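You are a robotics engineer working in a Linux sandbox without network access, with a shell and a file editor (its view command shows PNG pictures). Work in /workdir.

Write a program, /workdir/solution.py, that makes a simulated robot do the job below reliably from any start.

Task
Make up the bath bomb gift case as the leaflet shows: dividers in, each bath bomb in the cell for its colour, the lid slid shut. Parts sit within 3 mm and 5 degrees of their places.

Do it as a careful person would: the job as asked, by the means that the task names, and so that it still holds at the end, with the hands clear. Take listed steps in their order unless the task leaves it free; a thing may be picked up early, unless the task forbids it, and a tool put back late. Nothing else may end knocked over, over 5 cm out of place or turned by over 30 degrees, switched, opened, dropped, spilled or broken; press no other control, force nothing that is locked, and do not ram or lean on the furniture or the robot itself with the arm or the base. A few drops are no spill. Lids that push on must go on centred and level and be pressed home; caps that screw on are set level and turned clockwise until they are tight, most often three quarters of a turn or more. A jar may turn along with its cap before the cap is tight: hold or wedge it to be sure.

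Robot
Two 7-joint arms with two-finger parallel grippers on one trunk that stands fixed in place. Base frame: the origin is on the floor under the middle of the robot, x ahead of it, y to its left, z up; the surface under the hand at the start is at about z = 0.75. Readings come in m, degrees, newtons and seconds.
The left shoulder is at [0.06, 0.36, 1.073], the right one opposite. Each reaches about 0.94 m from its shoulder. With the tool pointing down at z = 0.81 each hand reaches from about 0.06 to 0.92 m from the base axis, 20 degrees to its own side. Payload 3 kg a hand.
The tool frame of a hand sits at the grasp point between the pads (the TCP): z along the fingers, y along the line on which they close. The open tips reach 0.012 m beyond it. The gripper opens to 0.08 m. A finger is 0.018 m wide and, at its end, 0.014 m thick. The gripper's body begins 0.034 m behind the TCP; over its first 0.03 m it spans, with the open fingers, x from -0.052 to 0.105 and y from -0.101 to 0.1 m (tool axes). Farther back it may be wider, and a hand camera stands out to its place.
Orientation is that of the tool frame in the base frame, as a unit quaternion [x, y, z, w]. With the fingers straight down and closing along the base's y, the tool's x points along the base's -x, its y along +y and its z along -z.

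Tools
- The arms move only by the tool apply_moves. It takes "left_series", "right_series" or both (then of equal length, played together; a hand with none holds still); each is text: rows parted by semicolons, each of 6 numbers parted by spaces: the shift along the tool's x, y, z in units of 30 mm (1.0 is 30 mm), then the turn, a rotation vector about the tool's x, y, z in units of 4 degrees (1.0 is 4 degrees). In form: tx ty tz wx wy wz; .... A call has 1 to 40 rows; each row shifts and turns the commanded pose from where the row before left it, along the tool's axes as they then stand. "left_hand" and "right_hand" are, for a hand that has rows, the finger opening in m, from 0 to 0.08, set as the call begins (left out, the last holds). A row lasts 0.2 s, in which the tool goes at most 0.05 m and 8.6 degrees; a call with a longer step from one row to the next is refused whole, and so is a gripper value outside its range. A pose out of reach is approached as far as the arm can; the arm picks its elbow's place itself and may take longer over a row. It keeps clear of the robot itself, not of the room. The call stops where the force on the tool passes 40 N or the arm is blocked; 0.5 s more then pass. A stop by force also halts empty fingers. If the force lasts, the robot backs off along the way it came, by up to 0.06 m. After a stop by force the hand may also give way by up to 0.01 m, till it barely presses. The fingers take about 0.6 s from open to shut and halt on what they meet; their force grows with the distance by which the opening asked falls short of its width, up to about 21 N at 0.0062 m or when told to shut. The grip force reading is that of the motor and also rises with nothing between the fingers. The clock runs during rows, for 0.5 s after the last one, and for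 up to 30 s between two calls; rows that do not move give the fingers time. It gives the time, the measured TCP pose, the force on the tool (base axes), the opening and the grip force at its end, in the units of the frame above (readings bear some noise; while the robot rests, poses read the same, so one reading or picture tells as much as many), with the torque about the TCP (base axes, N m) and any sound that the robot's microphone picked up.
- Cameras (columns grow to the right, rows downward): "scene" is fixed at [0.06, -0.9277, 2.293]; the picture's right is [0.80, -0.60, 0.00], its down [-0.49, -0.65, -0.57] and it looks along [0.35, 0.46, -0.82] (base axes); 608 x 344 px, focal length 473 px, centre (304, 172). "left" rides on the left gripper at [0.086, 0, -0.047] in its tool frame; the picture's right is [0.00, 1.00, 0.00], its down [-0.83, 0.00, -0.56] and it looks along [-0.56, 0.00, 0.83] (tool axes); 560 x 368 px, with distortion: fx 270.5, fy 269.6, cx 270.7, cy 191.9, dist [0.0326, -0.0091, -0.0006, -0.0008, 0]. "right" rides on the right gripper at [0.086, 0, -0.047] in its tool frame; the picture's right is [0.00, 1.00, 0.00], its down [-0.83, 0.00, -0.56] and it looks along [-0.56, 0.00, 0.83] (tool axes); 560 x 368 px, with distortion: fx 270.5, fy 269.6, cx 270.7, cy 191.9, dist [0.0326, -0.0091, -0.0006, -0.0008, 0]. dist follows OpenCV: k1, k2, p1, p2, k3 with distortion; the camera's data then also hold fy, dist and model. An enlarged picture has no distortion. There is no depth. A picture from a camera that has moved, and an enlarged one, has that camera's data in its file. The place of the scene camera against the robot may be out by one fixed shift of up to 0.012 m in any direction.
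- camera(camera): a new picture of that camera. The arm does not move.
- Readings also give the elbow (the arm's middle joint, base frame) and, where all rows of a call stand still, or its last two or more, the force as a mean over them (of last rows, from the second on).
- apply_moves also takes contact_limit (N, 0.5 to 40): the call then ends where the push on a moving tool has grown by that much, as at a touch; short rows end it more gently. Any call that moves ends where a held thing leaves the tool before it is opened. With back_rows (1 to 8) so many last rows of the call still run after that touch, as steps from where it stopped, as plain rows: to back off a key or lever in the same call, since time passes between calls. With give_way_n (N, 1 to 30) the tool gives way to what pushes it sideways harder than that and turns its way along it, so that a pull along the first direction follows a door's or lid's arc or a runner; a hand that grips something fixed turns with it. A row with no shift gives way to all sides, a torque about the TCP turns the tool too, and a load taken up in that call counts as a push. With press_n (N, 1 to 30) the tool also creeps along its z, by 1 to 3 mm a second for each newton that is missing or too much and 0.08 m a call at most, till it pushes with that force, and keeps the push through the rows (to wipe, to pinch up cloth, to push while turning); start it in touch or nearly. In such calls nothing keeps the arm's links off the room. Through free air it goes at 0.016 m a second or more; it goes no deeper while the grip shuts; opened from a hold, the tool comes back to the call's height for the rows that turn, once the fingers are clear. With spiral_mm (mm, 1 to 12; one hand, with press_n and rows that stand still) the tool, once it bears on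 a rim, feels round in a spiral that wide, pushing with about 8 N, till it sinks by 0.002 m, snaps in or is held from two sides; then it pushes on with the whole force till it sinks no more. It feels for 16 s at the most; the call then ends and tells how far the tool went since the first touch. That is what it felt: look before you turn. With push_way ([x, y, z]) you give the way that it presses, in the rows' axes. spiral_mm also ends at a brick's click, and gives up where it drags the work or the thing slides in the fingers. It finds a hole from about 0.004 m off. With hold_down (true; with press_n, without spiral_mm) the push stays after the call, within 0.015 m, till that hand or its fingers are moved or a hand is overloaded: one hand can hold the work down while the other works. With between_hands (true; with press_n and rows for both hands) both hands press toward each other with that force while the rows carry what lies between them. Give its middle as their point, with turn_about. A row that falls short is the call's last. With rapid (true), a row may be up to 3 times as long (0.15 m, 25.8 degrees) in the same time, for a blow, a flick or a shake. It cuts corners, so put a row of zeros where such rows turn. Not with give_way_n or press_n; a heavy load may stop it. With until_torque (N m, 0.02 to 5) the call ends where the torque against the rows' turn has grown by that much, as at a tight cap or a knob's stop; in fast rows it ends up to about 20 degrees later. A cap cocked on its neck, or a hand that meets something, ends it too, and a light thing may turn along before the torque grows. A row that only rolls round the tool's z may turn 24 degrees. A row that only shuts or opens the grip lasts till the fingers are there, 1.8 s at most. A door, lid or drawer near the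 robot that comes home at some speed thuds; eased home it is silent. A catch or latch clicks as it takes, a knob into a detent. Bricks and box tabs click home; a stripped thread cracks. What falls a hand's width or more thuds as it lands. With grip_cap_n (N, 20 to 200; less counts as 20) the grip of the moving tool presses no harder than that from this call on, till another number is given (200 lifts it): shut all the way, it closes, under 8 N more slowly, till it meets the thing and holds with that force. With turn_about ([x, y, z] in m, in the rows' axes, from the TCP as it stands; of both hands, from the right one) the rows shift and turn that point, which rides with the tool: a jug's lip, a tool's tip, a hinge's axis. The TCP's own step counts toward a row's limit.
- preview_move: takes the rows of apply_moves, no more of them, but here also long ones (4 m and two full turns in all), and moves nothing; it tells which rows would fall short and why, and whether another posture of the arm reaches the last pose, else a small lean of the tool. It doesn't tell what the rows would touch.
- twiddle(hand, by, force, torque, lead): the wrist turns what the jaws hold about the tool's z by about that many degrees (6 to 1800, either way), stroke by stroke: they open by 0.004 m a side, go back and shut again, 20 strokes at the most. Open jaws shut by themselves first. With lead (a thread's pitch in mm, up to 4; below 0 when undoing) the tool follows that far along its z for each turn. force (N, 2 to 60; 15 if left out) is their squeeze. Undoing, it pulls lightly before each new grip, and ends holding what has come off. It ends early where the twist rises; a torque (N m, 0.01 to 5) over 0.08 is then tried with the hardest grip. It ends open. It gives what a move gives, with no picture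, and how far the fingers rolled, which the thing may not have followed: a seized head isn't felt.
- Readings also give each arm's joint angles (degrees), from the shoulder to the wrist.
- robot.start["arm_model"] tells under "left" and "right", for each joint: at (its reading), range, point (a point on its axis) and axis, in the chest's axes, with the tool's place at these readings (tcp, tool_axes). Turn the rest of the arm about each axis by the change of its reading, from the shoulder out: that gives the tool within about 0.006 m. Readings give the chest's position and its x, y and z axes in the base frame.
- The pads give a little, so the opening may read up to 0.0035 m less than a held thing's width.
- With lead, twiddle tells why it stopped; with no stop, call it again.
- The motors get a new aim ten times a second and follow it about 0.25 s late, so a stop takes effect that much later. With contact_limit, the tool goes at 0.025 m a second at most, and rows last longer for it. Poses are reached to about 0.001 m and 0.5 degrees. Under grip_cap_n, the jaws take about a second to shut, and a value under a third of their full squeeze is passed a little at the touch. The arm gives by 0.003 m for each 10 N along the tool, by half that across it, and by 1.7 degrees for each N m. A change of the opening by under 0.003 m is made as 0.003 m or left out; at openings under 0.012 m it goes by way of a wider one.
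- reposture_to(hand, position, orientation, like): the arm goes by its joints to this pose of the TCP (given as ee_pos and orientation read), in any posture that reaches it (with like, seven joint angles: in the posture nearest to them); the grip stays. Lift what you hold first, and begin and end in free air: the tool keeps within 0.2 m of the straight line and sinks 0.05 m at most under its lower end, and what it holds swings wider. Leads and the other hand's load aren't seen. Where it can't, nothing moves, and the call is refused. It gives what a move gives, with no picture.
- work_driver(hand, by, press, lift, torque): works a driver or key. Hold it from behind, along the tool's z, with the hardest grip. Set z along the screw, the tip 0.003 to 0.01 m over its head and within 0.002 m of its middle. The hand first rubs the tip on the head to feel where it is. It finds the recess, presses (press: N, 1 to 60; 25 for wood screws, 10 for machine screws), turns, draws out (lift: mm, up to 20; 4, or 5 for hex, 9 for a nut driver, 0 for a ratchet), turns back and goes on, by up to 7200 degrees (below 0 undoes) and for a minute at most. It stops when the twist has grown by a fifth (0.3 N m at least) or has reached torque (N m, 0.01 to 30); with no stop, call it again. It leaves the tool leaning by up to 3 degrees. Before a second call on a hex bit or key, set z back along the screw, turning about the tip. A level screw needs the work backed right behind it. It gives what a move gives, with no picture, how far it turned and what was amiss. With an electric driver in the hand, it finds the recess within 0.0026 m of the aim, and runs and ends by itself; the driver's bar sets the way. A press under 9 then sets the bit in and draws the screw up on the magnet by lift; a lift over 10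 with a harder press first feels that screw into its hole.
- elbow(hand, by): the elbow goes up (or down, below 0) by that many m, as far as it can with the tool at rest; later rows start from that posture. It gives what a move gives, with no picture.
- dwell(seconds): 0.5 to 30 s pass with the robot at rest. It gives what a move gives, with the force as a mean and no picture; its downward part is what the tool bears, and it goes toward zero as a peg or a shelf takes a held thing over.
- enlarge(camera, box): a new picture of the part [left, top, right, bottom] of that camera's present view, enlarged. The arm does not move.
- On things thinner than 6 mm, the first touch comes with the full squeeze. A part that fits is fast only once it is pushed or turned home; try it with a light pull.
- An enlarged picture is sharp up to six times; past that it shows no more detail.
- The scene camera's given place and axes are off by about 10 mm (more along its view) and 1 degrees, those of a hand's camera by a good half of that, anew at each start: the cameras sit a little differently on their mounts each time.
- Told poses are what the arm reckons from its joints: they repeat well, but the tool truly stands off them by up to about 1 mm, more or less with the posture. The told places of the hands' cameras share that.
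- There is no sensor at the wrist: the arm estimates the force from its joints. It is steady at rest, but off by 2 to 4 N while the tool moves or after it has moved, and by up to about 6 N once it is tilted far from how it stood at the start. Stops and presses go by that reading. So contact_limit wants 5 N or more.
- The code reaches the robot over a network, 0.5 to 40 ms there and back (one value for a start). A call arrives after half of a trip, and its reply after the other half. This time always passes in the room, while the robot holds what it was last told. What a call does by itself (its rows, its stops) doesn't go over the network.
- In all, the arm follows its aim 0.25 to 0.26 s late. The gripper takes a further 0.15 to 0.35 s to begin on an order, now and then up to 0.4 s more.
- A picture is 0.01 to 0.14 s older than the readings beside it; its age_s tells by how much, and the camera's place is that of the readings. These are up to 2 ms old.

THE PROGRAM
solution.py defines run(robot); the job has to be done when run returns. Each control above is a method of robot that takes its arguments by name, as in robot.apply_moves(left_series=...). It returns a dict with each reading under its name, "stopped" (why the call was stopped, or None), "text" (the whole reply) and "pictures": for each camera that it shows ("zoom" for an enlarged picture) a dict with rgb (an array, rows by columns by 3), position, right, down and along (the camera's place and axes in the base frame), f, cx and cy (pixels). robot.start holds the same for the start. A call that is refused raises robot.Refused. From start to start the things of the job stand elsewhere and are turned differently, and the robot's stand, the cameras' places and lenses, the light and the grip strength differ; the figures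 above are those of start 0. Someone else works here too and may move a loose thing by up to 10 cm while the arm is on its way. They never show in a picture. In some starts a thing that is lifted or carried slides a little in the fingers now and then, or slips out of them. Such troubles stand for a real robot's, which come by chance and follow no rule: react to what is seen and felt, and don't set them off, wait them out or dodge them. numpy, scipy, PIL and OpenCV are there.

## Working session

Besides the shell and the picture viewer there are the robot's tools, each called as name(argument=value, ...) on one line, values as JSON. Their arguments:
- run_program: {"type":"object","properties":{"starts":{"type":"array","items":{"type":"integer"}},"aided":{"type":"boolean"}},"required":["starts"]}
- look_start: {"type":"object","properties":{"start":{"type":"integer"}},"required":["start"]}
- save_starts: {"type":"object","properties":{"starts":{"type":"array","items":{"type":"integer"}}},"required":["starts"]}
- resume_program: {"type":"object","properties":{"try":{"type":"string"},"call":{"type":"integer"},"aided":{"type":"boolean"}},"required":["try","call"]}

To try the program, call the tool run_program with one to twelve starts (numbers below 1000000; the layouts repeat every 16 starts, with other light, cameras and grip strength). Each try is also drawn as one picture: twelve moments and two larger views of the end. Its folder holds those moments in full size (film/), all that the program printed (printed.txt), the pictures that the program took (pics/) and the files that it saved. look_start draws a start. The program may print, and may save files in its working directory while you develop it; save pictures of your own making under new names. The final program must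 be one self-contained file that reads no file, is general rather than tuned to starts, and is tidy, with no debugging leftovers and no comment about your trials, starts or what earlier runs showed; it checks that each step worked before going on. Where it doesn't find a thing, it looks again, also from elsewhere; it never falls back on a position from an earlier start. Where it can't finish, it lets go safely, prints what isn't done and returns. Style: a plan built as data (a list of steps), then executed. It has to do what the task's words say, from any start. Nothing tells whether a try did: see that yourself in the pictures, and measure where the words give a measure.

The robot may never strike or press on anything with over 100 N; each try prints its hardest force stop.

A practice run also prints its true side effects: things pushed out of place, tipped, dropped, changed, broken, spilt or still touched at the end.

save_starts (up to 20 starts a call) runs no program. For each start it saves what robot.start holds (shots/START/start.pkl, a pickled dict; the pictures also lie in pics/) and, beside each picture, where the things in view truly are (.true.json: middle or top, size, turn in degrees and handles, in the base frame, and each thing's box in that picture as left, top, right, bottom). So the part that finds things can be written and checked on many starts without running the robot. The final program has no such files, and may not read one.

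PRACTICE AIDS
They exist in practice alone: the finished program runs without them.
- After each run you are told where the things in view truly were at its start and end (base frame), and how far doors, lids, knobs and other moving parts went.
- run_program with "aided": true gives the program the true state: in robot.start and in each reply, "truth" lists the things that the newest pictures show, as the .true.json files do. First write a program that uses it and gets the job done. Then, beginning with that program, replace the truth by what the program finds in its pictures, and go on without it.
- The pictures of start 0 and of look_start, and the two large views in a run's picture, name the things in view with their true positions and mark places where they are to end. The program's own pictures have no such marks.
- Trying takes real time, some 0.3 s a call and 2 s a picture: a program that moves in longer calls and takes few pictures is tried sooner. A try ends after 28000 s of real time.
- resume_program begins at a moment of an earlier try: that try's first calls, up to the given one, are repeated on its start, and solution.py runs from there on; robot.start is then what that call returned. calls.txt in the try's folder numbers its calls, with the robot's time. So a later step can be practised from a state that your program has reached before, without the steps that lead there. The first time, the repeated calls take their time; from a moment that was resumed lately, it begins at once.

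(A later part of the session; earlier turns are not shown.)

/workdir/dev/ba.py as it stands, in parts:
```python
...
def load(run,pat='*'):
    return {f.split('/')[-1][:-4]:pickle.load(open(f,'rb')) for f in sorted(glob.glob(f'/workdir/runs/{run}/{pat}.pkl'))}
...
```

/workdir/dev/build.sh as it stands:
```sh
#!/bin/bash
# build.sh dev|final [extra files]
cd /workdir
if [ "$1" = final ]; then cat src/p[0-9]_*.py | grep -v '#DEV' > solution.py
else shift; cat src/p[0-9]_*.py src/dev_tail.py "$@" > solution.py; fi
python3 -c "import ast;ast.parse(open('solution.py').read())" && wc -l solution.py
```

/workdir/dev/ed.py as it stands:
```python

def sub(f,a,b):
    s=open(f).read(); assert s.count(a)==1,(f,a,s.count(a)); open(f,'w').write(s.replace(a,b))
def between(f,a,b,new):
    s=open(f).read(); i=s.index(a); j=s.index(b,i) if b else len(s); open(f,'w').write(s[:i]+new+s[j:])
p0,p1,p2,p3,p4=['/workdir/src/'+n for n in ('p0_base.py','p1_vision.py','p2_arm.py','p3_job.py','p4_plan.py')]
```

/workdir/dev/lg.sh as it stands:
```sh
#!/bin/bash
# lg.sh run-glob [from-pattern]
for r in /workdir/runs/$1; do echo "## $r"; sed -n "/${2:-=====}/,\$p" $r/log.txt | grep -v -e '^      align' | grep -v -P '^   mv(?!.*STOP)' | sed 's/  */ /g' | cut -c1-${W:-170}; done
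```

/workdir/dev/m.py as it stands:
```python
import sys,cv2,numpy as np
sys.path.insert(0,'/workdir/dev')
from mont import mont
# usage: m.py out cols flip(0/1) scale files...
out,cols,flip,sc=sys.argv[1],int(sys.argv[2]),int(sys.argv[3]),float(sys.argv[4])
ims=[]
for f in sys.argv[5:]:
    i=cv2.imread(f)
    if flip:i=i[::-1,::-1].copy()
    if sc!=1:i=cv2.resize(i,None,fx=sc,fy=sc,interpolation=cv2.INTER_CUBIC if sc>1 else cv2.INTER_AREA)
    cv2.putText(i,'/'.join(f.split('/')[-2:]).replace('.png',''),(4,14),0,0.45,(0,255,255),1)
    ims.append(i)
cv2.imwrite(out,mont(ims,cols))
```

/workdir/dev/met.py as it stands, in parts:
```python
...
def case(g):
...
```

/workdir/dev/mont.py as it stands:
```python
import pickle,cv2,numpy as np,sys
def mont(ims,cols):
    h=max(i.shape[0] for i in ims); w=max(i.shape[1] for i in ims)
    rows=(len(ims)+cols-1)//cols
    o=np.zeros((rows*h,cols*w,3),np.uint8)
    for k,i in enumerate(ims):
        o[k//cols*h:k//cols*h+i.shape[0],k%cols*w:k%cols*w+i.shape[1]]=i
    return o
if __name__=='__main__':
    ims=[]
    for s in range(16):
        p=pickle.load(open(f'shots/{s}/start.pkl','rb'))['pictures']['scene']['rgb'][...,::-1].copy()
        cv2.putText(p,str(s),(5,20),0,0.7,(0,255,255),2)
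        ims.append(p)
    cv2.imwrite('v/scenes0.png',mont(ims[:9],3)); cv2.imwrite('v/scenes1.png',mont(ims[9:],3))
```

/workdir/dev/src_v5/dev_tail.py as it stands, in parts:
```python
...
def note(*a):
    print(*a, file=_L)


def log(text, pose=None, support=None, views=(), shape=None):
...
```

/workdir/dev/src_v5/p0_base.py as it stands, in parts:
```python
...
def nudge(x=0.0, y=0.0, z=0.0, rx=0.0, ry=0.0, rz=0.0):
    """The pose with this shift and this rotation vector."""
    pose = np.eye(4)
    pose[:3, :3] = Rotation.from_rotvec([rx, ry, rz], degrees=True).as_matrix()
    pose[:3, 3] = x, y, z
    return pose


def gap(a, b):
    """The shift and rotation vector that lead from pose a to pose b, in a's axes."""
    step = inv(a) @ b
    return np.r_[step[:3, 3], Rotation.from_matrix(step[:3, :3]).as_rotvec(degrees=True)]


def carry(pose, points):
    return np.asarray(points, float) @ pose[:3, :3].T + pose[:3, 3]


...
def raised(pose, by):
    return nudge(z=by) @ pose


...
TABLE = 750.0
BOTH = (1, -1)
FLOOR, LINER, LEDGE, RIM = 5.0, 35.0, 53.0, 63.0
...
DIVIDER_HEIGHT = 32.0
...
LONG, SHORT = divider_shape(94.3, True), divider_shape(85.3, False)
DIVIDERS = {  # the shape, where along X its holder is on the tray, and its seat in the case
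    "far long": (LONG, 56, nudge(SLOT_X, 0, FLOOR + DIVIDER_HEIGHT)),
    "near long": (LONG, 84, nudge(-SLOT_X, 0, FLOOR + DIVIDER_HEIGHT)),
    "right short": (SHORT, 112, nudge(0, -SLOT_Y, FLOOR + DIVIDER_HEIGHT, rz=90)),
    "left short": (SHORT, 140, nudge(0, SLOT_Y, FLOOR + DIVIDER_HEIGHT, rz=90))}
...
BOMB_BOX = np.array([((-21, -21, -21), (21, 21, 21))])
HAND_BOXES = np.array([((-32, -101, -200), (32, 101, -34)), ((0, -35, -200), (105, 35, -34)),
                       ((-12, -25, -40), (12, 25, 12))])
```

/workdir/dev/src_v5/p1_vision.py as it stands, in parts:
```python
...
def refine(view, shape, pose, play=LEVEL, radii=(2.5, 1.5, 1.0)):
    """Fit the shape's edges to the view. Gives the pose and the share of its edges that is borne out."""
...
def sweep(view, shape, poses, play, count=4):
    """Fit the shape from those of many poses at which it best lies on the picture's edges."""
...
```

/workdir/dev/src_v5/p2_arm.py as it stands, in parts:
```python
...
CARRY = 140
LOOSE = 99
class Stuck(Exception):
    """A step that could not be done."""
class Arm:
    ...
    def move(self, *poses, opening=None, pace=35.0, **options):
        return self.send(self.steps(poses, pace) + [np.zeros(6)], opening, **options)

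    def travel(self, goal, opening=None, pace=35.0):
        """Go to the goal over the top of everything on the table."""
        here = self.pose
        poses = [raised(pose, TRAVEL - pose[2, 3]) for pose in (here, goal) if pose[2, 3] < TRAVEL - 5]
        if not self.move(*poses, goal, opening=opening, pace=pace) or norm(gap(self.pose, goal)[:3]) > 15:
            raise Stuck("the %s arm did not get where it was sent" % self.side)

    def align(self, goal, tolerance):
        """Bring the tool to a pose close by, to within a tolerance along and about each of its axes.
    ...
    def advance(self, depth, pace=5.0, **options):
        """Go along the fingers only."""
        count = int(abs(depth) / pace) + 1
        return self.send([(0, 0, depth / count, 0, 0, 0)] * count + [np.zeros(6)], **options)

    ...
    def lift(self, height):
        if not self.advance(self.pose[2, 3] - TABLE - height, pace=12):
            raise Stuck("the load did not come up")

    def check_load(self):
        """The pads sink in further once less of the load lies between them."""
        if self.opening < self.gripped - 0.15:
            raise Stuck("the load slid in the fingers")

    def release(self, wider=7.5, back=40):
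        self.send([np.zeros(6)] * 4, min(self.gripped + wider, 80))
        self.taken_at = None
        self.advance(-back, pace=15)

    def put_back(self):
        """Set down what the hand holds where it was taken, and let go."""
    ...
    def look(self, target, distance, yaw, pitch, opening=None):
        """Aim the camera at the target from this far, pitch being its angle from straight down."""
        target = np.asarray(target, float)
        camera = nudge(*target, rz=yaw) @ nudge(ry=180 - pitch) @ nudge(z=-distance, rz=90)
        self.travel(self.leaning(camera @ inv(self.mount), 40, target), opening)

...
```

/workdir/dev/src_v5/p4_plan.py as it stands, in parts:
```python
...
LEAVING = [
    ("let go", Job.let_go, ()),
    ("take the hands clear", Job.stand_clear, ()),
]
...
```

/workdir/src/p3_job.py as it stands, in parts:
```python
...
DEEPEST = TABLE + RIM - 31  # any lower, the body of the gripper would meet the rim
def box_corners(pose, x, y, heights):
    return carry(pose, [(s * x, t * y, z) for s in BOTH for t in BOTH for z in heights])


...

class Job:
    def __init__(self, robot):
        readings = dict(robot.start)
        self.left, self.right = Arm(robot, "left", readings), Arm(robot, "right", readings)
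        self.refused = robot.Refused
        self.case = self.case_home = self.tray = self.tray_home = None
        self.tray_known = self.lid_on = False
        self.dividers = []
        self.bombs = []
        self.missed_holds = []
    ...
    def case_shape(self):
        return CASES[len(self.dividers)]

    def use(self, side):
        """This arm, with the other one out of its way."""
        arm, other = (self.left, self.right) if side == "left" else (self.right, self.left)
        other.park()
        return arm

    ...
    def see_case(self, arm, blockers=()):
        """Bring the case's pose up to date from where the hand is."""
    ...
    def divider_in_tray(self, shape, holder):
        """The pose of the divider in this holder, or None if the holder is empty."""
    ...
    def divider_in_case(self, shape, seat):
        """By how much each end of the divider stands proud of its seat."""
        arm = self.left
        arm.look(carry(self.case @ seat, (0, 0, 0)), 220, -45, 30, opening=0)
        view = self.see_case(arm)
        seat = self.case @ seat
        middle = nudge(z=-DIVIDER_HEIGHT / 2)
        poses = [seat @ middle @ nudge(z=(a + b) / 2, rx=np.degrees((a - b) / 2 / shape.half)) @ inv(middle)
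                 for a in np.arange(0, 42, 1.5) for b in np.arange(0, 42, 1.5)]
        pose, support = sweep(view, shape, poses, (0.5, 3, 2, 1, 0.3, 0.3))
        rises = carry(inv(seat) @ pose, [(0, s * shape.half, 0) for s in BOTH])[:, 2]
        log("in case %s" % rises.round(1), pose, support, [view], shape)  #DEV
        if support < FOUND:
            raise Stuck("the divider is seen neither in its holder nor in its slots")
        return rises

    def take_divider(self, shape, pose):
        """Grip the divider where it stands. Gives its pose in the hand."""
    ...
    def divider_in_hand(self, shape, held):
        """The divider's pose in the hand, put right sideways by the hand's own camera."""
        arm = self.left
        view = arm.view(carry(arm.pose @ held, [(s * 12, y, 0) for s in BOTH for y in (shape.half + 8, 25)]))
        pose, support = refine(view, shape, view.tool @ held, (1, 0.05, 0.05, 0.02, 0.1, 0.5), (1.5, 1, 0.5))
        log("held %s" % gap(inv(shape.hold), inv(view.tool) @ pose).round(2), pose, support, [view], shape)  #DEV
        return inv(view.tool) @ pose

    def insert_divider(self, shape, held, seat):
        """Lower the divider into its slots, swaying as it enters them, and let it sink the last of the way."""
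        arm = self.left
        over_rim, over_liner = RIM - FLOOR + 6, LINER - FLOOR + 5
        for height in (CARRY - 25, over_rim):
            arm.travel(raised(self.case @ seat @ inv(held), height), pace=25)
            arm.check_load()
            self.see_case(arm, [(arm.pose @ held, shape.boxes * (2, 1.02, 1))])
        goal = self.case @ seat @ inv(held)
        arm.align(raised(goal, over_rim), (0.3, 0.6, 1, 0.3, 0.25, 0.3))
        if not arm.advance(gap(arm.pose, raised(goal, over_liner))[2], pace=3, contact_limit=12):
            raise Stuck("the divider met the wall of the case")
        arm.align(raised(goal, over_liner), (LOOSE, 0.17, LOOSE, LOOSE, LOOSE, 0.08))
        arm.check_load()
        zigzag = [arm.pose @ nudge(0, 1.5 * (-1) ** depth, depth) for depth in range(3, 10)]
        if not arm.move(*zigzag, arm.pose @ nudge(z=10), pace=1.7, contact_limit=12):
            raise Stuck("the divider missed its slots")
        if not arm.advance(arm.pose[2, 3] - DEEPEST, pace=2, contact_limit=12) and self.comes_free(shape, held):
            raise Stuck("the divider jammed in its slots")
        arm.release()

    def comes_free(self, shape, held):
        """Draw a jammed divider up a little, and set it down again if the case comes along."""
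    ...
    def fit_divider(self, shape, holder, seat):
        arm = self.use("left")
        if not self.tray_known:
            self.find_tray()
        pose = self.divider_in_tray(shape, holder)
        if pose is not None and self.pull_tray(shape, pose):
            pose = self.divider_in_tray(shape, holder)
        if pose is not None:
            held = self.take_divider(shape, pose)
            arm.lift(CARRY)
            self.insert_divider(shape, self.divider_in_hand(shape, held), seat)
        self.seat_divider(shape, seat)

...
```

```bash
cd /workdir; python3 - <<'EOF'
import pickle,numpy as np
np.set_printoptions(suppress=True,linewidth=200)
R=pickle.load(open('dev/held2.pkl','rb'))
for k in ('held','case'):
    N=[r for r in R if r[2]==k and r[4]<=3 and (abs(r[9])>3 or abs(r[10])>3)]
    for r in sorted(N,key=lambda r:r[7]-r[8])[:7]: print(k,r[:2],np.round(r[3:],2))
EOF
```

```text
held ('025_start31', 49) [0.13 0.   0.79 0.78 0.5  0.55 0.03 3.92 0.63]
held ('025_start31', 27) [ 0.61  0.    0.74  0.79  0.34  0.35 -3.89  8.03  0.56]
held ('030_start50', 28) [-0.31  0.    0.81  0.79  0.57  0.57 -2.02  3.74  0.6 ]
held ('030_start79', 16) [ 0.19  0.    0.78  0.84  0.48  0.48 -1.88  5.03  0.52]
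held ('026_start31', 16) [-0.59  0.    0.78  0.77  0.58  0.56 -1.86  3.12  0.73]
held ('027_start29', 20) [ 0.03  0.    0.81  0.82  0.6   0.57 -5.94 11.07  0.57]
held ('025_start16', 31) [ -0.63   0.     0.71   0.79   0.31   0.27 -15.78  15.16   0.64]
case ('025_start23', 35) [-0.19  0.    0.73  0.72  0.37  0.42  0.03  3.08  0.68]
case ('025_start26', 34) [ -0.35   1.     0.34   0.36   0.13   0.18 -14.05  -3.     0.53]
case ('025_start31', 16) [ 0.88  0.    0.61  0.63  0.31  0.36 -1.84  4.05  0.67]
case ('027_start24', 28) [-1.33  0.    0.62  0.75  0.32  0.35 -9.74 16.22  0.49]
case ('030_start58', 17) [-0.33  0.    0.67  0.71  0.45  0.42 -3.89  3.94  0.6 ]
case ('026_start23', 34) [ 0.13  0.    0.77  0.8   0.5   0.46  0.19 -3.86  0.49]
case ('027_start34', 36) [ 0.37  0.    0.83  0.69  0.42  0.38 -3.84  0.09  0.45]
```

```bash
cd /workdir; python3 - <<'EOF'
exec(open('/workdir/dev/ed.py').read())
sub(p3,'''        middle = nudge(z=-DIVIDER_HEIGHT / 2)
        poses = [seat @ middle @ nudge(z=(a + b) / 2, rx=np.degrees((a - b) / 2 / shape.half)) @ inv(middle)
                 for a in np.arange(0, 42, 1.5) for b in np.arange(0, 42, 1.5)]
        pose, support = sweep(view, shape, poses, (0.5, 3, 2, 1, 0.3, 0.3))
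        rises = carry(inv(seat) @ pose, [(0, s * shape.half, 0) for s in BOTH])[:, 2]
''','''        poses = [seat @ tipped(shape, near, far) for near in np.arange(0, 42, 1.5) for far in np.arange(0, 42, 1.5)]
        pose, support = sweep(view, shape, poses, (0.5, 3, 2, 1, 0.3, 0.3))
        rises = rises_of(shape, inv(seat) @ pose)
''')
sub(p3,'''class Job:
''','''def tipped(shape, near, far):
    """How a divider has moved when its two ends have risen by this much."""
    middle = nudge(z=-DIVIDER_HEIGHT / 2)
    return middle @ nudge(z=(near + far) / 2, rx=np.degrees((near - far) / 2 / shape.half)) @ inv(middle)


def rises_of(shape, pose):
    return carry(pose, [(0, s * shape.half, 0) for s in BOTH])[:, 2]


class Job:
''')
sub(p3,'''    def insert_divider(self''','''    def check_divider(self, shape, held):
        """See from the side that the divider has neither slid nor tipped in the fingers: it would wedge."""
        self.left.check_load()
        guess = self.left.pose @ held
        view = self.right.view(box_corners(guess, 60, 110, (0, -70)))
        view.blockers += [(self.left.pose, HAND_BOXES), (self.case, self.case_shape.boxes)]
        poses = [guess @ tipped(shape, near, far) for near in range(-24, 9, 2) for far in range(-50, 10, 2)]
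        pose, support = refine(view, shape, guess, (1.5, 1.5, 2, 1, 0.3, 0.3))
        other, better = sweep(view, shape, poses, (1.5, 1.5, 2, 1, 0.3, 0.3))
        log("watch %s %s | %s %s %.2f" % (gap(guess, pose).round(1), rises_of(shape, inv(guess) @ pose).round(1), gap(guess, other).round(1), rises_of(shape, inv(guess) @ other).round(1), better), pose, support, [view], shape)  #DEV

    def insert_divider(self''')
sub(p3,'''        arm.align(raised(goal, over_rim), (0.3, 0.6, 1, 0.3, 0.25, 0.3))
''','''        arm.align(raised(goal, over_rim), (0.3, 0.6, 1, 0.3, 0.25, 0.3))
        self.check_divider(shape, held)
''')
sub(p3,'''            raise Stuck("the divider missed its slots")
''','''            raise Stuck("the divider missed its slots")
        self.check_divider(shape, held)
''')
sub(p3,'''        if pose is not None:
            held = self.take_divider(shape, pose)
''','''        if pose is not None:
            self.right.look(carry(self.case, (0, 0, RIM)), 400, 50, 48, opening=80)
            held = self.take_divider(shape, pose)
''')
EOF
cat > dev/x2.py <<'EOF'
PLAN = PLAN[:9]
EOF
dev/build.sh dev dev/x2.py
```

```text
1342 solution.py
```

run_program(starts=[81,74], aided=true)

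```text
start 81: the program ran to its end; ended at 325 s after 247 calls; force stops 0; side effects: none; picture: runs/039_start81/film.png
truly, at the start (base frame, m): wooden gift case middle [0.662, 0.092, 0.781], turned -92.0 degrees; long divider middle [0.716, 0.358, 0.77], turned -93.0 degrees; short divider middle [0.771, 0.355, 0.77], turned -93.0 degrees; long divider middle [0.688, 0.359, 0.77], turned -93.0 degrees; short divider middle [0.743, 0.357, 0.77], turned -93.0 degrees; pink bath bomb middle [0.513, -0.076, 0.78], turned -92.0 degrees; pink bath bomb middle [0.511, -0.142, 0.78], turned -92.0 degrees; yellow bath bomb middle [0.508, -0.208, 0.78], turned -92.0 degrees; blue bath bomb middle [0.579, -0.078, 0.78], turned -92.0 degrees; yellow bath bomb middle [0.576, -0.144, 0.78], turned -92.0 degrees; pink bath bomb middle [0.567, -0.289, 0.772], turned -28.0 degrees; blue bath bomb middle [0.645, -0.081, 0.78], turned -92.0 degrees; blue bath bomb middle [0.642, -0.147, 0.78], turned -92.0 degrees; yellow bath bomb middle [0.64, -0.213, 0.78], turned -92.0 degrees; sliding lid middle [0.572, 0.367, 0.782], turned -93.0 degrees; white kit tray middle [0.576, -0.144, 0.759], turned -92.0 degrees
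truly, at the end (base frame, m): wooden gift case middle [0.639, 0.093, 0.781], turned -90.0 degrees; long divider middle [0.611, 0.093, 0.771], turned -90.0 degrees; short divider middle [0.639, 0.125, 0.771], turned 0.0 degrees; long divider middle [0.668, 0.093, 0.771], turned -90.0 degrees; short divider middle [0.639, 0.062, 0.771], turned 0.0 degrees; pink bath bomb middle [0.513, -0.076, 0.78], turned -92.0 degrees; pink bath bomb middle [0.511, -0.142, 0.78], turned -92.0 degrees; yellow bath bomb middle [0.508, -0.208, 0.78], turned -92.0 degrees; blue bath bomb middle [0.579, -0.078, 0.78], turned -92.0 degrees; yellow bath bomb middle [0.576, -0.144, 0.78], turned -92.0 degrees; pink bath bomb middle [0.567, -0.289, 0.772], turned -28.0 degrees; blue bath bomb middle [0.645, -0.081, 0.78], turned -92.0 degrees; blue bath bomb middle [0.642, -0.147, 0.78], turned -92.0 degrees; yellow bath bomb middle [0.64, -0.213, 0.78], turned -92.0 degrees; sliding lid middle [0.541, 0.367, 0.782], turned -92.0 degrees; grey kit tray middle [0.602, 0.362, 0.761], turned -92.0 degrees
fit the far long divider: the load slid in the fingers

start 74: the program ran to its end; ended at 262 s after 205 calls; force stops 0; side effects: none; picture: runs/039_start74/film.png
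truly, at the start (base frame, m): wooden gift case middle [0.802, -0.096, 0.781], turned -92.0 degrees; long divider middle [0.869, 0.165, 0.77], turned -90.0 degrees; short divider middle [0.925, 0.165, 0.77], turned -90.0 degrees; long divider middle [0.841, 0.165, 0.77], turned -90.0 degrees; short divider middle [0.897, 0.165, 0.77], turned -90.0 degrees; pink bath bomb middle [0.648, -0.281, 0.78], turned -89.0 degrees; pink bath bomb middle [0.649, -0.347, 0.78], turned -89.0 degrees; yellow bath bomb middle [0.651, -0.413, 0.78], turned -89.0 degrees; blue bath bomb middle [0.714, -0.28, 0.78], turned -89.0 degrees; yellow bath bomb middle [0.715, -0.346, 0.78], turned -89.0 degrees; pink bath bomb middle [0.725, -0.493, 0.772], turned -154.0 degrees; blue bath bomb middle [0.78, -0.278, 0.78], turned -89.0 degrees; blue bath bomb middle [0.781, -0.344, 0.78], turned -89.0 degrees; yellow bath bomb middle [0.849, -0.512, 0.772], turned 169.0 degrees; sliding lid middle [0.725, 0.167, 0.782], turned -90.0 degrees; white kit tray middle [0.715, -0.346, 0.759], turned -89.0 degrees
truly, at the end (base frame, m): wooden gift case middle [0.688, -0.094, 0.781], turned -89.0 degrees; long divider middle [0.66, -0.094, 0.771], turned -89.0 degrees; short divider middle [0.688, -0.063, 0.771], turned 1.0 degrees; long divider middle [0.717, -0.094, 0.771], turned -89.0 degrees; short divider middle [0.689, -0.125, 0.771], turned 1.0 degrees; pink bath bomb middle [0.648, -0.281, 0.78], turned -89.0 degrees; pink bath bomb middle [0.649, -0.347, 0.78], turned -89.0 degrees; yellow bath bomb middle [0.651, -0.413, 0.78], turned -89.0 degrees; blue bath bomb middle [0.714, -0.28, 0.78], turned -89.0 degrees; yellow bath bomb middle [0.715, -0.346, 0.78], turned -89.0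 degrees; pink bath bomb middle [0.725, -0.493, 0.772], turned -154.0 degrees; blue bath bomb middle [0.78, -0.278, 0.78], turned -89.0 degrees; blue bath bomb middle [0.781, -0.344, 0.78], turned -89.0 degrees; yellow bath bomb middle [0.849, -0.512, 0.772], turned 169.0 degrees; sliding lid middle [0.624, 0.169, 0.782], turned -90.0 degrees; white kit tray middle [0.715, -0.346, 0.759], turned -89.0 degrees
```

```bash
cd /workdir; W=200 dev/lg.sh '039*' 'far long' | grep -e watch -e STUCK -e STOP -e '##'; cd runs/039_start81; python3 ../../dev/m.py ../../v/a.png 4 0 0.8 $(grep watch log.txt | grep -o '#[0-9]*' | sed 's/#\(.*\)/o\1.jpg/' | head -8)
```

```text
## /workdir/runs/039_start74
watch [ 0.2 0. 0.2 0. -0. 0. ] [0.2 0.2] | [ 0.2 0. 0.2 0. -0. 0. ] [0.2 0.2] 0.73 [716.75 -95.31 851.05] yaw 0.18 sup 0.73 #019
watch [ 0.1 0.2 0.3 0. -0. 0. ] [0.4 0.3] | [-0.1 0. 0.9 0.3 -0. 0. ] [1.5 0.4] 0.68 [717.11 -95.31 811.8 ] yaw 0.17 sup 0.66 #020
watch [-0.2 0.2 0.1 -0.1 -0. 0. ] [-0. 0.2] | [ 0.1 0.5 -0.5 -0.4 -0. -0. ] [-1.2 0.1] 0.72 [660.54 -95.57 850.83] yaw 0.44 sup 0.72 #027
watch [ 0. 0.1 0. -0.1 -0. 0. ] [-0.2 0.2] | [ 0. -0. -0.1 -0.1 -0. 0. ] [-0.3 0.2] 0.57 [659.96 -94.66 812.04] yaw 0.44 sup 0.56 #028
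watch [-0.1 -0.4 0.2 -0. 0. 0. ] [0.2 0.2] | [ 0.1 -0.7 -0.6 0.7 -0. 0. ] [ 0.4 -1.6] 0.46 [ 689.02 -125.8 851.13] yaw 90.58 sup 0.46 #035
watch [ 0. -0. 0. -0. -0. -0.] [-0. 0.] | [ 0. -4.3 -15.5 15.5 -0. -0. ] [ 7.2 -38.3] 0.24 [ 688.99 -125.47 812.34] yaw 90.46 sup 0.00 #036
watch [ 0.3 0.5 -0.1 0. -0. 0. ] [-0.1 -0.1] | [ 0.4 0.2 -0.8 0.7 -0. -0. ] [ 0.3 -1.8] 0.68 [688.33 -62.42 850.11] yaw 90.60 sup 0.68 #043
watch [ 0.6 0. 0.9 0.2 -0. -0. ] [1.2 0.7] | [ 0.5 -1.3 -1.1 4.2 -0. -0. ] [ 5.1 -7.4] 0.65 [687.96 -61.9 813.05] yaw 90.58 sup 0.40 #044
## /workdir/runs/039_start81
STUCK the load slid in the fingers
 mv l t=94.2 n=14 [656.3 380.8 785.6] yaw -92.1 F [0.2, 0.1, 0.9] open 2.9 44.1 STOP stopped in row 12 (left hand): the force on the tool changed by as much as was asked; the 
watch [-0.2 -0.3 -0.8 0.2 -0. -0. ] [-0.4 -1.2] | [ 0.3 0.1 -1.8 -0.3 -0. -0.1] [-2.2 -1.4] 0.69 [667.98 92.17 849.31] yaw 0.34 sup 0.70 #024
watch [-0.9 1. -0.6 0.2 -0. -0.1] [-0.2 -1. ] | [ 0.1 0. -2. 0.2 -0. -0. ] [-1.7 -2.3] 0.60 [667.55 94.1 811.83] yaw 0.13 sup 0.56 #025
watch [-0.5 -0.5 -1.1 0.3 -0. 0. ] [-0.7 -1.6] | [ 0.1 -0.1 -2.1 0.2 -0. -0. ] [-1.7 -2.4] 0.69 [611.45 91.87 849.42] yaw 0.36 sup 0.69 #034
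watch [-0.8 -0. -0.8 0.4 -0. -0. ] [-0.2 -1.5] | [-0.4 -0. -0.8 1.3 0. 0.1] [ 1.3 -2.9] 0.53 [611.21 92.7 811.57] yaw 0.23 sup 0.55 #035
watch [-0.2 -0.4 0.1 -0. 0. 0. ] [0.1 0.1] | [-0.1 0.4 2.1 -2.7 0. -0. ] [-1.9 6.1] 0.47 [639.49 62.44 851. ] yaw 90.48 sup 0.52 #042
watch [ 0. 0. 0. 0. -0. -0.] [ 0. -0.] | [ -0.1 -4.6 -17.8 16.8 0. 0. ] [ 6.9 -42.4] 0.21 [639.13 62.85 811.69] yaw 90.36 sup 0.00 #043
watch [-0.4 0.3 -0.7 -0.1 0. 0. ] [-0.9 -0.6] | [ 0.2 0.6 -0.6 -1.8 -0. -0. ] [-3.3 2.1] 0.70 [638.65 124.74 850.71] yaw 90.50 sup 0.68 #050
watch [ 0.4 -0.3 0.9 0.1 -0. -0. ] [1.1 0.7] | [-0. -0.6 -1.8 1.3 -0. 0. ] [ 0.1 -3.8] 0.52 [639.3 125.79 813.06] yaw 90.25 sup 0.68 #051
```

View /workdir/v/a.png

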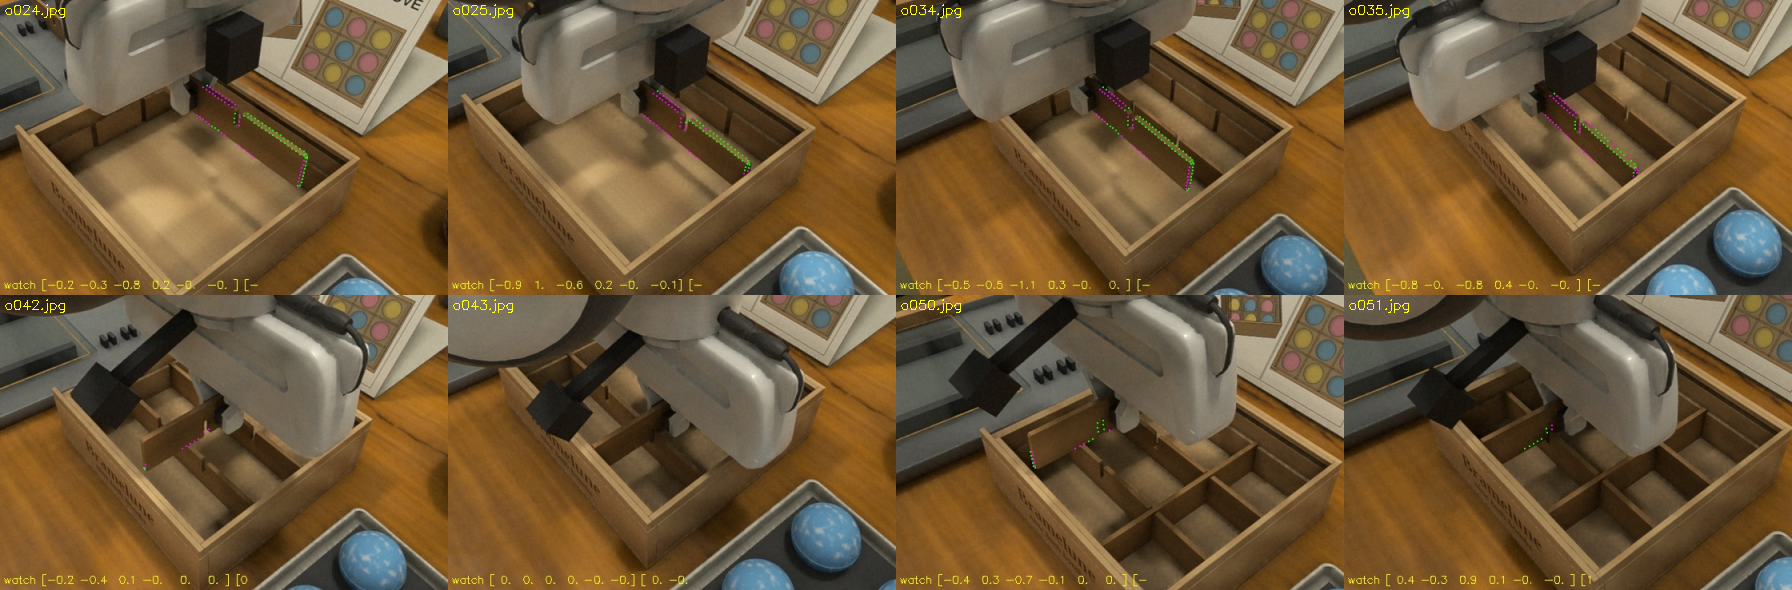

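```bash
cd /workdir; python3 - <<'EOF'
exec(open('/workdir/dev/ed.py').read())
sub(p3,'''box_corners(guess, 60, 110, (0, -70)))''','''box_corners(guess, 10, shape.half + 5, (5, -65)))''')
sub(p3,'''400, 50, 48, opening=80)''','''400, 45 if shape is LONG else 85, 50, opening=80)''')
sub(p0,'''HAND_BOXES = np.array([((-32, -101, -200), (32, 101, -34)), ((0, -35, -200), (105, 35, -34)),
                       ((-12, -25, -40), (12, 25, 12))])''','''HAND_BOXES = np.array([((-32, -101, -200), (32, 101, -34)), ((-55, -17, -200), (105, 17, -34)),
                       ((-12, -25, -40), (12, 25, 12))])''')
EOF
cat > dev/x11.py <<'EOF'
def _watch(job, shape, held, tag):
    v = job.left.view()
    note("TRUE", tag, v.held_truth[0].round(1), v.held_truth[1])
    job.left.gripped = 0
    job.check_divider(shape, held)
def _exp(job, name, trials):
    shape, holder, seat = DIVIDERS[name]
    arm = job.use("left")
    job.right.look(carry(job.case, (0, 0, RIM)), 400, 45 if shape is LONG else 85, 50, opening=80)
    hold0 = shape.hold
    for dz, pitch, dy, dyaw in trials:
        pose = job.divider_in_tray(shape, holder)
        shape.hold = hold0 @ nudge(0, 0, -dz, ry=pitch)
        real = job.take_divider(shape, pose)
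        shape.hold = hold0
        held = inv(hold0) if dz else real
        arm.lift(CARRY)
        if not dz:
            held = job.divider_in_hand(shape, held)
        over_rim, over_liner = RIM - FLOOR + 6, LINER - FLOOR + 5
        for height in (CARRY - 25, over_rim + (25 if dz else 0)):
            arm.travel(raised(job.case @ seat @ inv(held), height), pace=25)
            job.see_case(arm, [(arm.pose @ held, shape.boxes * (2, 1.02, 1))])
        goal = job.case @ seat @ inv(held) @ nudge(y=dy, rz=dyaw)
        _watch(job, shape, held, "top %s" % [dz, pitch, dy, dyaw])
        if not dz:
            arm.align(raised(goal, over_rim), (0.3, 0.6, 1, 0.3, 0.25, 0.3))
            arm.advance(arm.pose[2, 3] - goal[2, 3] - over_liner, pace=3, contact_limit=12)
            arm.align(raised(goal, over_liner), (LOOSE, 0.17, LOOSE, LOOSE, LOOSE, 0.08))
            _watch(job, shape, held, "liner")
            zigzag = [arm.pose @ nudge(0, 1.5 * (-1) ** depth, depth) for depth in range(3, 10)]
            arm.move(*zigzag, arm.pose @ nudge(z=10), pace=1.7, contact_limit=12)
            _watch(job, shape, held, "in")
        arm.gripped = 3.6
        arm.put_back()
_T = ((0, 0, 0, 0), (6, 6, 0, 0), (0, 0, 0, -1.2), (0, 0, 0, 1.3), (0, 0, 1.2, 1.3), (0, 0, -1.2, -1.3))
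PLAN = PLAN[:1] + [("exp", _exp, ("near long", _T)), PLAN[1], ("exp", _exp, ("right short", _T))]; LEAVING = []
TRIES = 1
EOF
python3 dev/resume.py 030_start71 'fit the near long divider' -t dev/x11.py
```

```text
1398 solution.py
call 83
```

resume_program(try="030_start71", call=83, aided=true)

```text
start 71: the program ran to its end; ended at 706 s after 534 calls; force stops 0; side effects: none; picture: runs/040_start71/film.png
truly, at the start (base frame, m): wooden gift case middle [0.724, 0.069, 0.781], turned -75.0 degrees; long divider middle [0.767, 0.352, 0.77], turned -87.0 degrees; short divider middle [0.823, 0.355, 0.77], turned -87.0 degrees; long divider middle [0.739, 0.351, 0.77], turned -87.0 degrees; short divider middle [0.795, 0.354, 0.77], turned -87.0 degrees; pink bath bomb middle [0.579, -0.134, 0.78], turned -90.0 degrees; pink bath bomb middle [0.579, -0.2, 0.78], turned -90.0 degrees; yellow bath bomb middle [0.579, -0.266, 0.78], turned -90.0 degrees; blue bath bomb middle [0.645, -0.134, 0.78], turned -90.0 degrees; yellow bath bomb middle [0.645, -0.2, 0.78], turned -90.0 degrees; pink bath bomb middle [0.645, -0.266, 0.78], turned -90.0 degrees; blue bath bomb middle [0.711, -0.134, 0.78], turned -90.0 degrees; blue bath bomb middle [0.689, -0.369, 0.772], turned 100.0 degrees; yellow bath bomb middle [0.711, -0.266, 0.78], turned -90.0 degrees; sliding lid middle [0.623, 0.347, 0.782], turned -87.0 degrees; grey kit tray middle [0.683, 0.348, 0.761], turned -87.0 degrees
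truly, at the end (base frame, m): wooden gift case middle [0.651, 0.071, 0.781], turned -91.0 degrees; long divider middle [0.623, 0.071, 0.771], turned -91.0 degrees; short divider middle [0.796, 0.357, 0.77], turned -86.0 degrees; long divider middle [0.68, 0.071, 0.771], turned -91.0 degrees; short divider middle [0.767, 0.353, 0.77], turned -86.0 degrees; pink bath bomb middle [0.579, -0.134, 0.78], turned -90.0 degrees; pink bath bomb middle [0.579, -0.2, 0.78], turned -90.0 degrees; yellow bath bomb middle [0.579, -0.266, 0.78], turned -90.0 degrees; blue bath bomb middle [0.645, -0.134, 0.78], turned -90.0 degrees; yellow bath bomb middle [0.645, -0.2, 0.78], turned -90.0 degrees; pink bath bomb middle [0.645, -0.266, 0.78], turned -90.0 degrees; blue bath bomb middle [0.711, -0.134, 0.78], turned -90.0 degrees; blue bath bomb middle [0.689, -0.369, 0.772], turned 100.0 degrees; yellow bath bomb middle [0.711, -0.266, 0.78], turned -90.0 degrees; sliding lid middle [0.594, 0.346, 0.782], turned -86.0 degrees; grey kit tray middle [0.656, 0.348, 0.761], turned -86.0 degrees
```

```bash
cd /workdir; W=260 dev/lg.sh '040*' 'exp' | grep -e watch -e STUCK -e STOP -e '^TRUE' -e '====' | sed 's/\[[^]]*\] yaw [^ ]* sup/sup/; s/STOP.*/STOP/'
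```

```text
===== exp
TRUE top [0, 0, 0, 0] [-21.8 0.3 0.9] 0
watch [-0.1 0.6 -0.1 0.1 -0. -0. ] [ 0.2 -0.3] | [-0.1 0.6 -0.1 0.1 -0. -0. ] [ 0.2 -0.3] 0.59 sup 0.59 #007
TRUE liner [-22.4 0.3 1.1] 0
watch [-0.3 0.5 -0.1 0.2 -0. -0. ] [ 0.2 -0.4] | [-0. 0.5 -0.8 -0.1 -0. -0.1] [-1. -0.6] 0.69 sup 0.67 #008
TRUE in [-22.2 0.1 0.7] 0
watch [-0.3 0.7 -0.1 0.2 -0. -0. ] [ 0.2 -0.4] | [-0.1 0.8 -0.8 -0.2 -0. -0.1] [-1.1 -0.5] 0.63 sup 0.66 #009
TRUE top [6, 6, 0, 0] [-26.2 0.1 5.2] 6
watch [ 0.3 -0.7 -0.4 -0.5 0. 0.1] [-1.2 0.4] | [ 0. 0.8 -4.7 -5.6 0. 0.1] [-13.8 4.5] 0.66 sup 0.39 #013
TRUE top [0, 0, 0, -1.2] [-21.6 0.3 2.2] 0
watch [-0.2 0.1 -0.4 0.2 -0. -0. ] [-0. -0.7] | [-0.2 0.1 -0. 0.6 -0. 0.1] [ 0.9 -1. ] 0.63 sup 0.65 #018
TRUE liner [-22.1 0. 2.2] 0
watch [-0.2 -0. -0.4 0.1 -0. 0. ] [-0.2 -0.5] | [-0.2 0. 0.1 0.6 0. 0.1] [ 1.2 -0.9] 0.70 sup 0.67 #019
TRUE in [-22.2 0. 1.9] 2
watch [-0.1 0.3 0. -0.4 -0. 0. ] [-0.6 0.7] | [ 0.2 0.4 -1. -1.1 -0. -0.1] [-2.9 0.9] 0.65 sup 0.67 #020
TRUE top [0, 0, 0, 1.3] [-22.6 0.4 2.4] 0
watch [ 0. 0. -0.2 -0. -0. 0. ] [-0.2 -0.2] | [ 0. 0. -0.2 -0. -0. 0. ] [-0.2 -0.2] 0.64 sup 0.64 #025
TRUE liner [-23.1 -0.1 2. ] 0
watch [-0.1 -0.2 -0.5 0.1 -0. 0. ] [-0.4 -0.6] | [ 0.2 -0.1 -1.1 -0.2 -0. -0. ] [-1.4 -0.7] 0.66 sup 0.68 #026
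TRUE in [-23.3 0.1 1.5] 0
watch [-0. -0.3 -0.3 -0. -0. 0. ] [-0.3 -0.2] | [-0. -0.3 -0.3 -0. -0. 0. ] [-0.4 -0.2] 0.68 sup 0.67 #027
TRUE top [0, 0, 1.2, 1.3] [-22. -0.2 1.3] 0
watch [-0.2 0.1 -0.2 0.2 -0. -0. ] [ 0.2 -0.6] | [ 0.1 0.3 -0.8 -0. -0. -0. ] [-0.8 -0.8] 0.58 sup 0.56 #032
TRUE liner [-21.8 0.3 1.2] 0
watch [-0.3 0.2 -0.3 0.1 -0. -0. ] [-0.1 -0.5] | [-0.3 0.2 0.1 0.6 0. 0.1] [ 1.1 -0.9] 0.70 sup 0.67 #033
TRUE in [-22.4 -0.1 1.4] 0
watch [-0.1 -0.1 -0.3 0.1 -0. 0. ] [-0.2 -0.5] | [ 0.2 0. -1. -0.2 -0. -0. ] [-1.4 -0.6] 0.67 sup 0.65 #034
TRUE top [0, 0, -1.2, -1.3] [-23.8 -0.5 0.8] 0
watch [-0. -0.3 -0.5 0.4 -0. -0. ] [ 0.2 -1.1] | [-0.1 -0.3 -0.1 0.7 -0. 0. ] [ 1.1 -1.3] 0.69 sup 0.67 #039
TRUE liner [-23.4 0.2 1.2] 0
watch [-0.2 0. -0.3 0.1 -0. -0. ] [-0. -0.5] | [-0.4 -0. 0.9 1.1 0. 0.1] [ 2.6 -0.9] 0.73 sup 0.69 #040
TRUE in [-23.3 -0.5 1.1] 0
watch [-0.3 0.1 -0.5 0.2 -0. -0. ] [-0.3 -0.8] | [ 0. 0.3 -1.1 -0.1 -0. -0.1] [-1.3 -0.9] 0.66 sup 0.65 #041
===== fit the near long divider
watch [-0.2 0. -0.5 0.1 -0. 0. ] [-0.3 -0.7] | [ 0.1 0.3 -1.1 -0.2 -0. -0. ] [-1.3 -0.8] 0.62 sup 0.60 #046
watch [-0.3 0. -0.5 0.2 -0. -0. ] [-0.2 -0.8] | [ 0. 0.2 -1.1 -0.1 -0. -0.1] [-1.3 -1. ] 0.62 sup 0.61 #047
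===== exp
TRUE top [0, 0, 0, 0] [-11.9 -0.9 1.4] 0
watch [ 0.1 0.6 0.7 -0. -0. 0. ] [0.6 0.7] | [ 0.2 0.5 0.6 -0. -0. 0. ] [0.5 0.6] 0.61 sup 0.63 #054
TRUE liner [-11.7 -0.5 1.9] 0
watch [ 0.2 0.8 0.5 -0.1 -0. 0. ] [0.3 0.7] | [ 0.3 0.3 2.3 1.4 -0. 0. ] [4.4 0.2] 0.74 sup 0.72 #055
TRUE in [-12.1 -1. 2.3] 0
watch [ 0.2 0.7 0.5 -0.1 -0. 0. ] [0.3 0.6] | [ 0.2 0.1 2.4 1.5 -0. -0. ] [4.6 0.2] 0.78 sup 0.72 #056
TRUE top [6, 6, 0, 0] [-16.9 -0.5 5.7] 6
watch [ 0.2 0.1 0.6 -0.4 0. 0. ] [-0. 1.3] | [ 0.3 1.7 -4.6 -6. -0. -0. ] [-13.6 4.3] 0.60 sup 0.36 #060
TRUE top [0, 0, 0, -1.2] [-12.9 -0.7 1.4] 0
watch [-0.1 0.4 0.3 -0. -0. 0. ] [0.2 0.4] | [-0.1 0.4 0.3 -0. -0. 0. ] [0.3 0.4] 0.67 sup 0.65 #065
TRUE liner [-13.1 -0.4 1. ] 0
watch [-0.1 0.3 0.5 -0.1 -0. 0. ] [0.3 0.6] | [-0. -0.2 2.3 1.5 -0. -0. ] [4.5 0.1] 0.77 sup 0.75 #066
TRUE in [-12.5 -1. 1.1] 1
watch [-0.2 0.3 0.4 -0.2 0. 0. ] [0. 0.7] | [-0.2 -0. 2.4 1.4 0. -0. ] [4.5 0.4] 0.76 sup 0.70 #067
TRUE top [0, 0, 0, 1.3] [-12.9 -0.4 2.1] 0
watch [ 0.1 0.5 0.6 -0.1 -0. 0. ] [0.4 0.9] | [-0.1 0.6 0.8 -0.2 -0. -0. ] [0.5 1.1] 0.67 sup 0.64 #072
TRUE liner [-13.1 -0.6 2.2] 0
watch [ 0.3 0.2 0.6 -0. -0. 0. ] [0.5 0.6] | [ 0.1 -0.3 2.6 1.6 -0. 0.1] [5. 0.3] 0.75 sup 0.73 #073
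TRUE in [-12.1 -1. 2. ] 0
watch [ 0.4 0.4 0.6 -0.3 -0. 0. ] [0.1 1.1] | [ 0.2 -0.2 2.6 1.1 -0. -0. ] [4.2 1. ] 0.74 sup 0.73 #074
TRUE top [0, 0, 1.2, 1.3] [-12.7 -0.9 0.8] 0
watch [ 0.2 0.4 0.5 -0. -0. 0. ] [0.5 0.6] | [ 0.2 0.3 0.5 -0. -0. 0. ] [0.4 0.5] 0.67 sup 0.63 #079
TRUE liner [-13.1 -0.9 0.9] 0
watch [ 0.3 0.4 0.4 -0. -0. 0. ] [0.4 0.4] | [ 0.2 -0.4 3.7 2.6 -0. 0. ] [ 7.6 -0.1] 0.74 sup 0.72 #080
TRUE in [-12.6 -0.3 1.2] 1
watch [ 0.2 0.3 0.2 0.3 -0. -0. ] [ 0.7 -0.3] | [ 0.4 -0.1 1.9 1.9 -0. -0. ] [ 4.7 -0.9] 0.81 sup 0.73 #081
TRUE top [0, 0, -1.2, -1.3] [-12. -1.1 1.6] 0
watch [-0.1 0.3 0.4 -0. -0. 0. ] [0.4 0.5] | [-0.1 0.3 0.4 -0. -0. 0. ] [0.4 0.5] 0.63 sup 0.63 #086
TRUE liner [-11.9 -0.5 1.6] 0
watch [ 0.3 0.6 0.6 -0.1 -0. 0. ] [0.4 0.8] | [ 0.3 -0.3 4. 2.6 -0. 0. ] [7.9 0.1] 0.78 sup 0.67 #087
TRUE in [-12.5 -1. 1.7] 1
watch [ 0.3 0.1 0.2 0.2 -0. -0. ] [ 0.5 -0.1] | [ 0.3 0.1 0.2 0.2 -0. -0. ] [ 0.5 -0.1] 0.76 sup 0.77 #088
```

```bash
cd /workdir; python3 - <<'EOF'
exec(open('/workdir/dev/ed.py').read())
between(p3,'    def check_divider','    def comes_free','''    def check_divider(self, shape, held):
        """See from the side that the divider has not slid in the fingers, for it would then wedge in the case."""
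        self.left.check_load()
        guess = self.left.pose @ held
        view = self.right.view(box_corners(guess, 10, shape.half + 5, (5, -65)))
        view.blockers += [(self.left.pose, HAND_BOXES), (self.case, self.case_shape.boxes)]
        play = (1.5, 1.5, 2, 1, 0.3, 0.3)
        poses = [guess @ tipped(shape, near, far) for near in range(-24, 13, 2) for far in range(-50, 7, 2)]
        pose, support = sweep(view, shape, poses, play)
        log("watch %s %.2f" % (rises_of(shape, inv(guess) @ pose).round(1), refine(view, shape, guess, play)[1]), pose, support, [view], shape)  #DEV
        if rises_of(shape, inv(guess) @ pose).min() < -7 and support > refine(view, shape, guess, play)[1] + 0.1:
            raise Stuck("the divider slid in the fingers")

    def insert_divider(self, shape, held, seat):
        """Lower the divider into its slots, swaying as it enters them, and let it sink the last of the way."""
        arm = self.left
        over_rim, over_liner = RIM - FLOOR + 6, LINER - FLOOR + 5
        for height in (CARRY - 25, over_rim):
            arm.travel(raised(self.case @ seat @ inv(held), height), pace=25)
            self.see_case(arm, [(arm.pose @ held, shape.boxes * (2, 1.02, 1))])
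            goal = self.case @ seat @ inv(held)
            if height == over_rim:
                arm.align(raised(goal, over_rim), (0.3, 0.6, 1, 0.3, 0.25, 0.3))
            self.check_divider(shape, held)
        if not arm.advance(gap(arm.pose, raised(goal, over_liner))[2], pace=3, contact_limit=12):
            raise Stuck("the divider met the wall of the case")
        arm.align(raised(goal, over_liner), (LOOSE, 0.17, LOOSE, LOOSE, LOOSE, 0.08))
        arm.check_load()
        zigzag = [arm.pose @ nudge(0, 1.5 * (-1) ** depth, depth) for depth in range(3, 10)]
        if not arm.move(*zigzag, arm.pose @ nudge(z=10), pace=1.7, contact_limit=12):
            raise Stuck("the divider missed its slots")
        if not arm.advance(arm.pose[2, 3] - DEEPEST, pace=2, contact_limit=12) and self.comes_free(shape, held):
            raise Stuck("the divider jammed in its slots")
        arm.release()

''')
EOF
cat > dev/x12.py <<'EOF'
_cl = Arm.check_load
def _soft(self):
    try: _cl(self)
    except Stuck:
        note("OPENING says slid", self.opening, self.gripped)
        if self.pose[2, 3] < TABLE + 100: raise
Arm.check_load = _soft
PLAN = PLAN[:9]
EOF
dev/build.sh dev dev/x12.py
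```

```text
1350 solution.py
```

```bash
cd /workdir; python3 - <<'EOF'
exec(open('/workdir/dev/ed.py').read())
sub(p3,'''            self.see_case(arm, [(arm.pose @ held, shape.boxes * (2, 1.02, 1))])
            goal = self.case @ seat @ inv(held)
            if height == over_rim:
                arm.align(raised(goal, over_rim), (0.3, 0.6, 1, 0.3, 0.25, 0.3))
            self.check_divider(shape, held)
''','''            self.check_divider(shape, held)
            self.see_case(arm, [(arm.pose @ held, shape.boxes * (2, 1.02, 1))])
        goal = self.case @ seat @ inv(held)
        arm.align(raised(goal, over_rim), (0.3, 0.6, 1, 0.3, 0.25, 0.3))
        self.check_divider(shape, held)
''')
EOF
dev/build.sh dev dev/x12.py
```

```text
1350 solution.py
```

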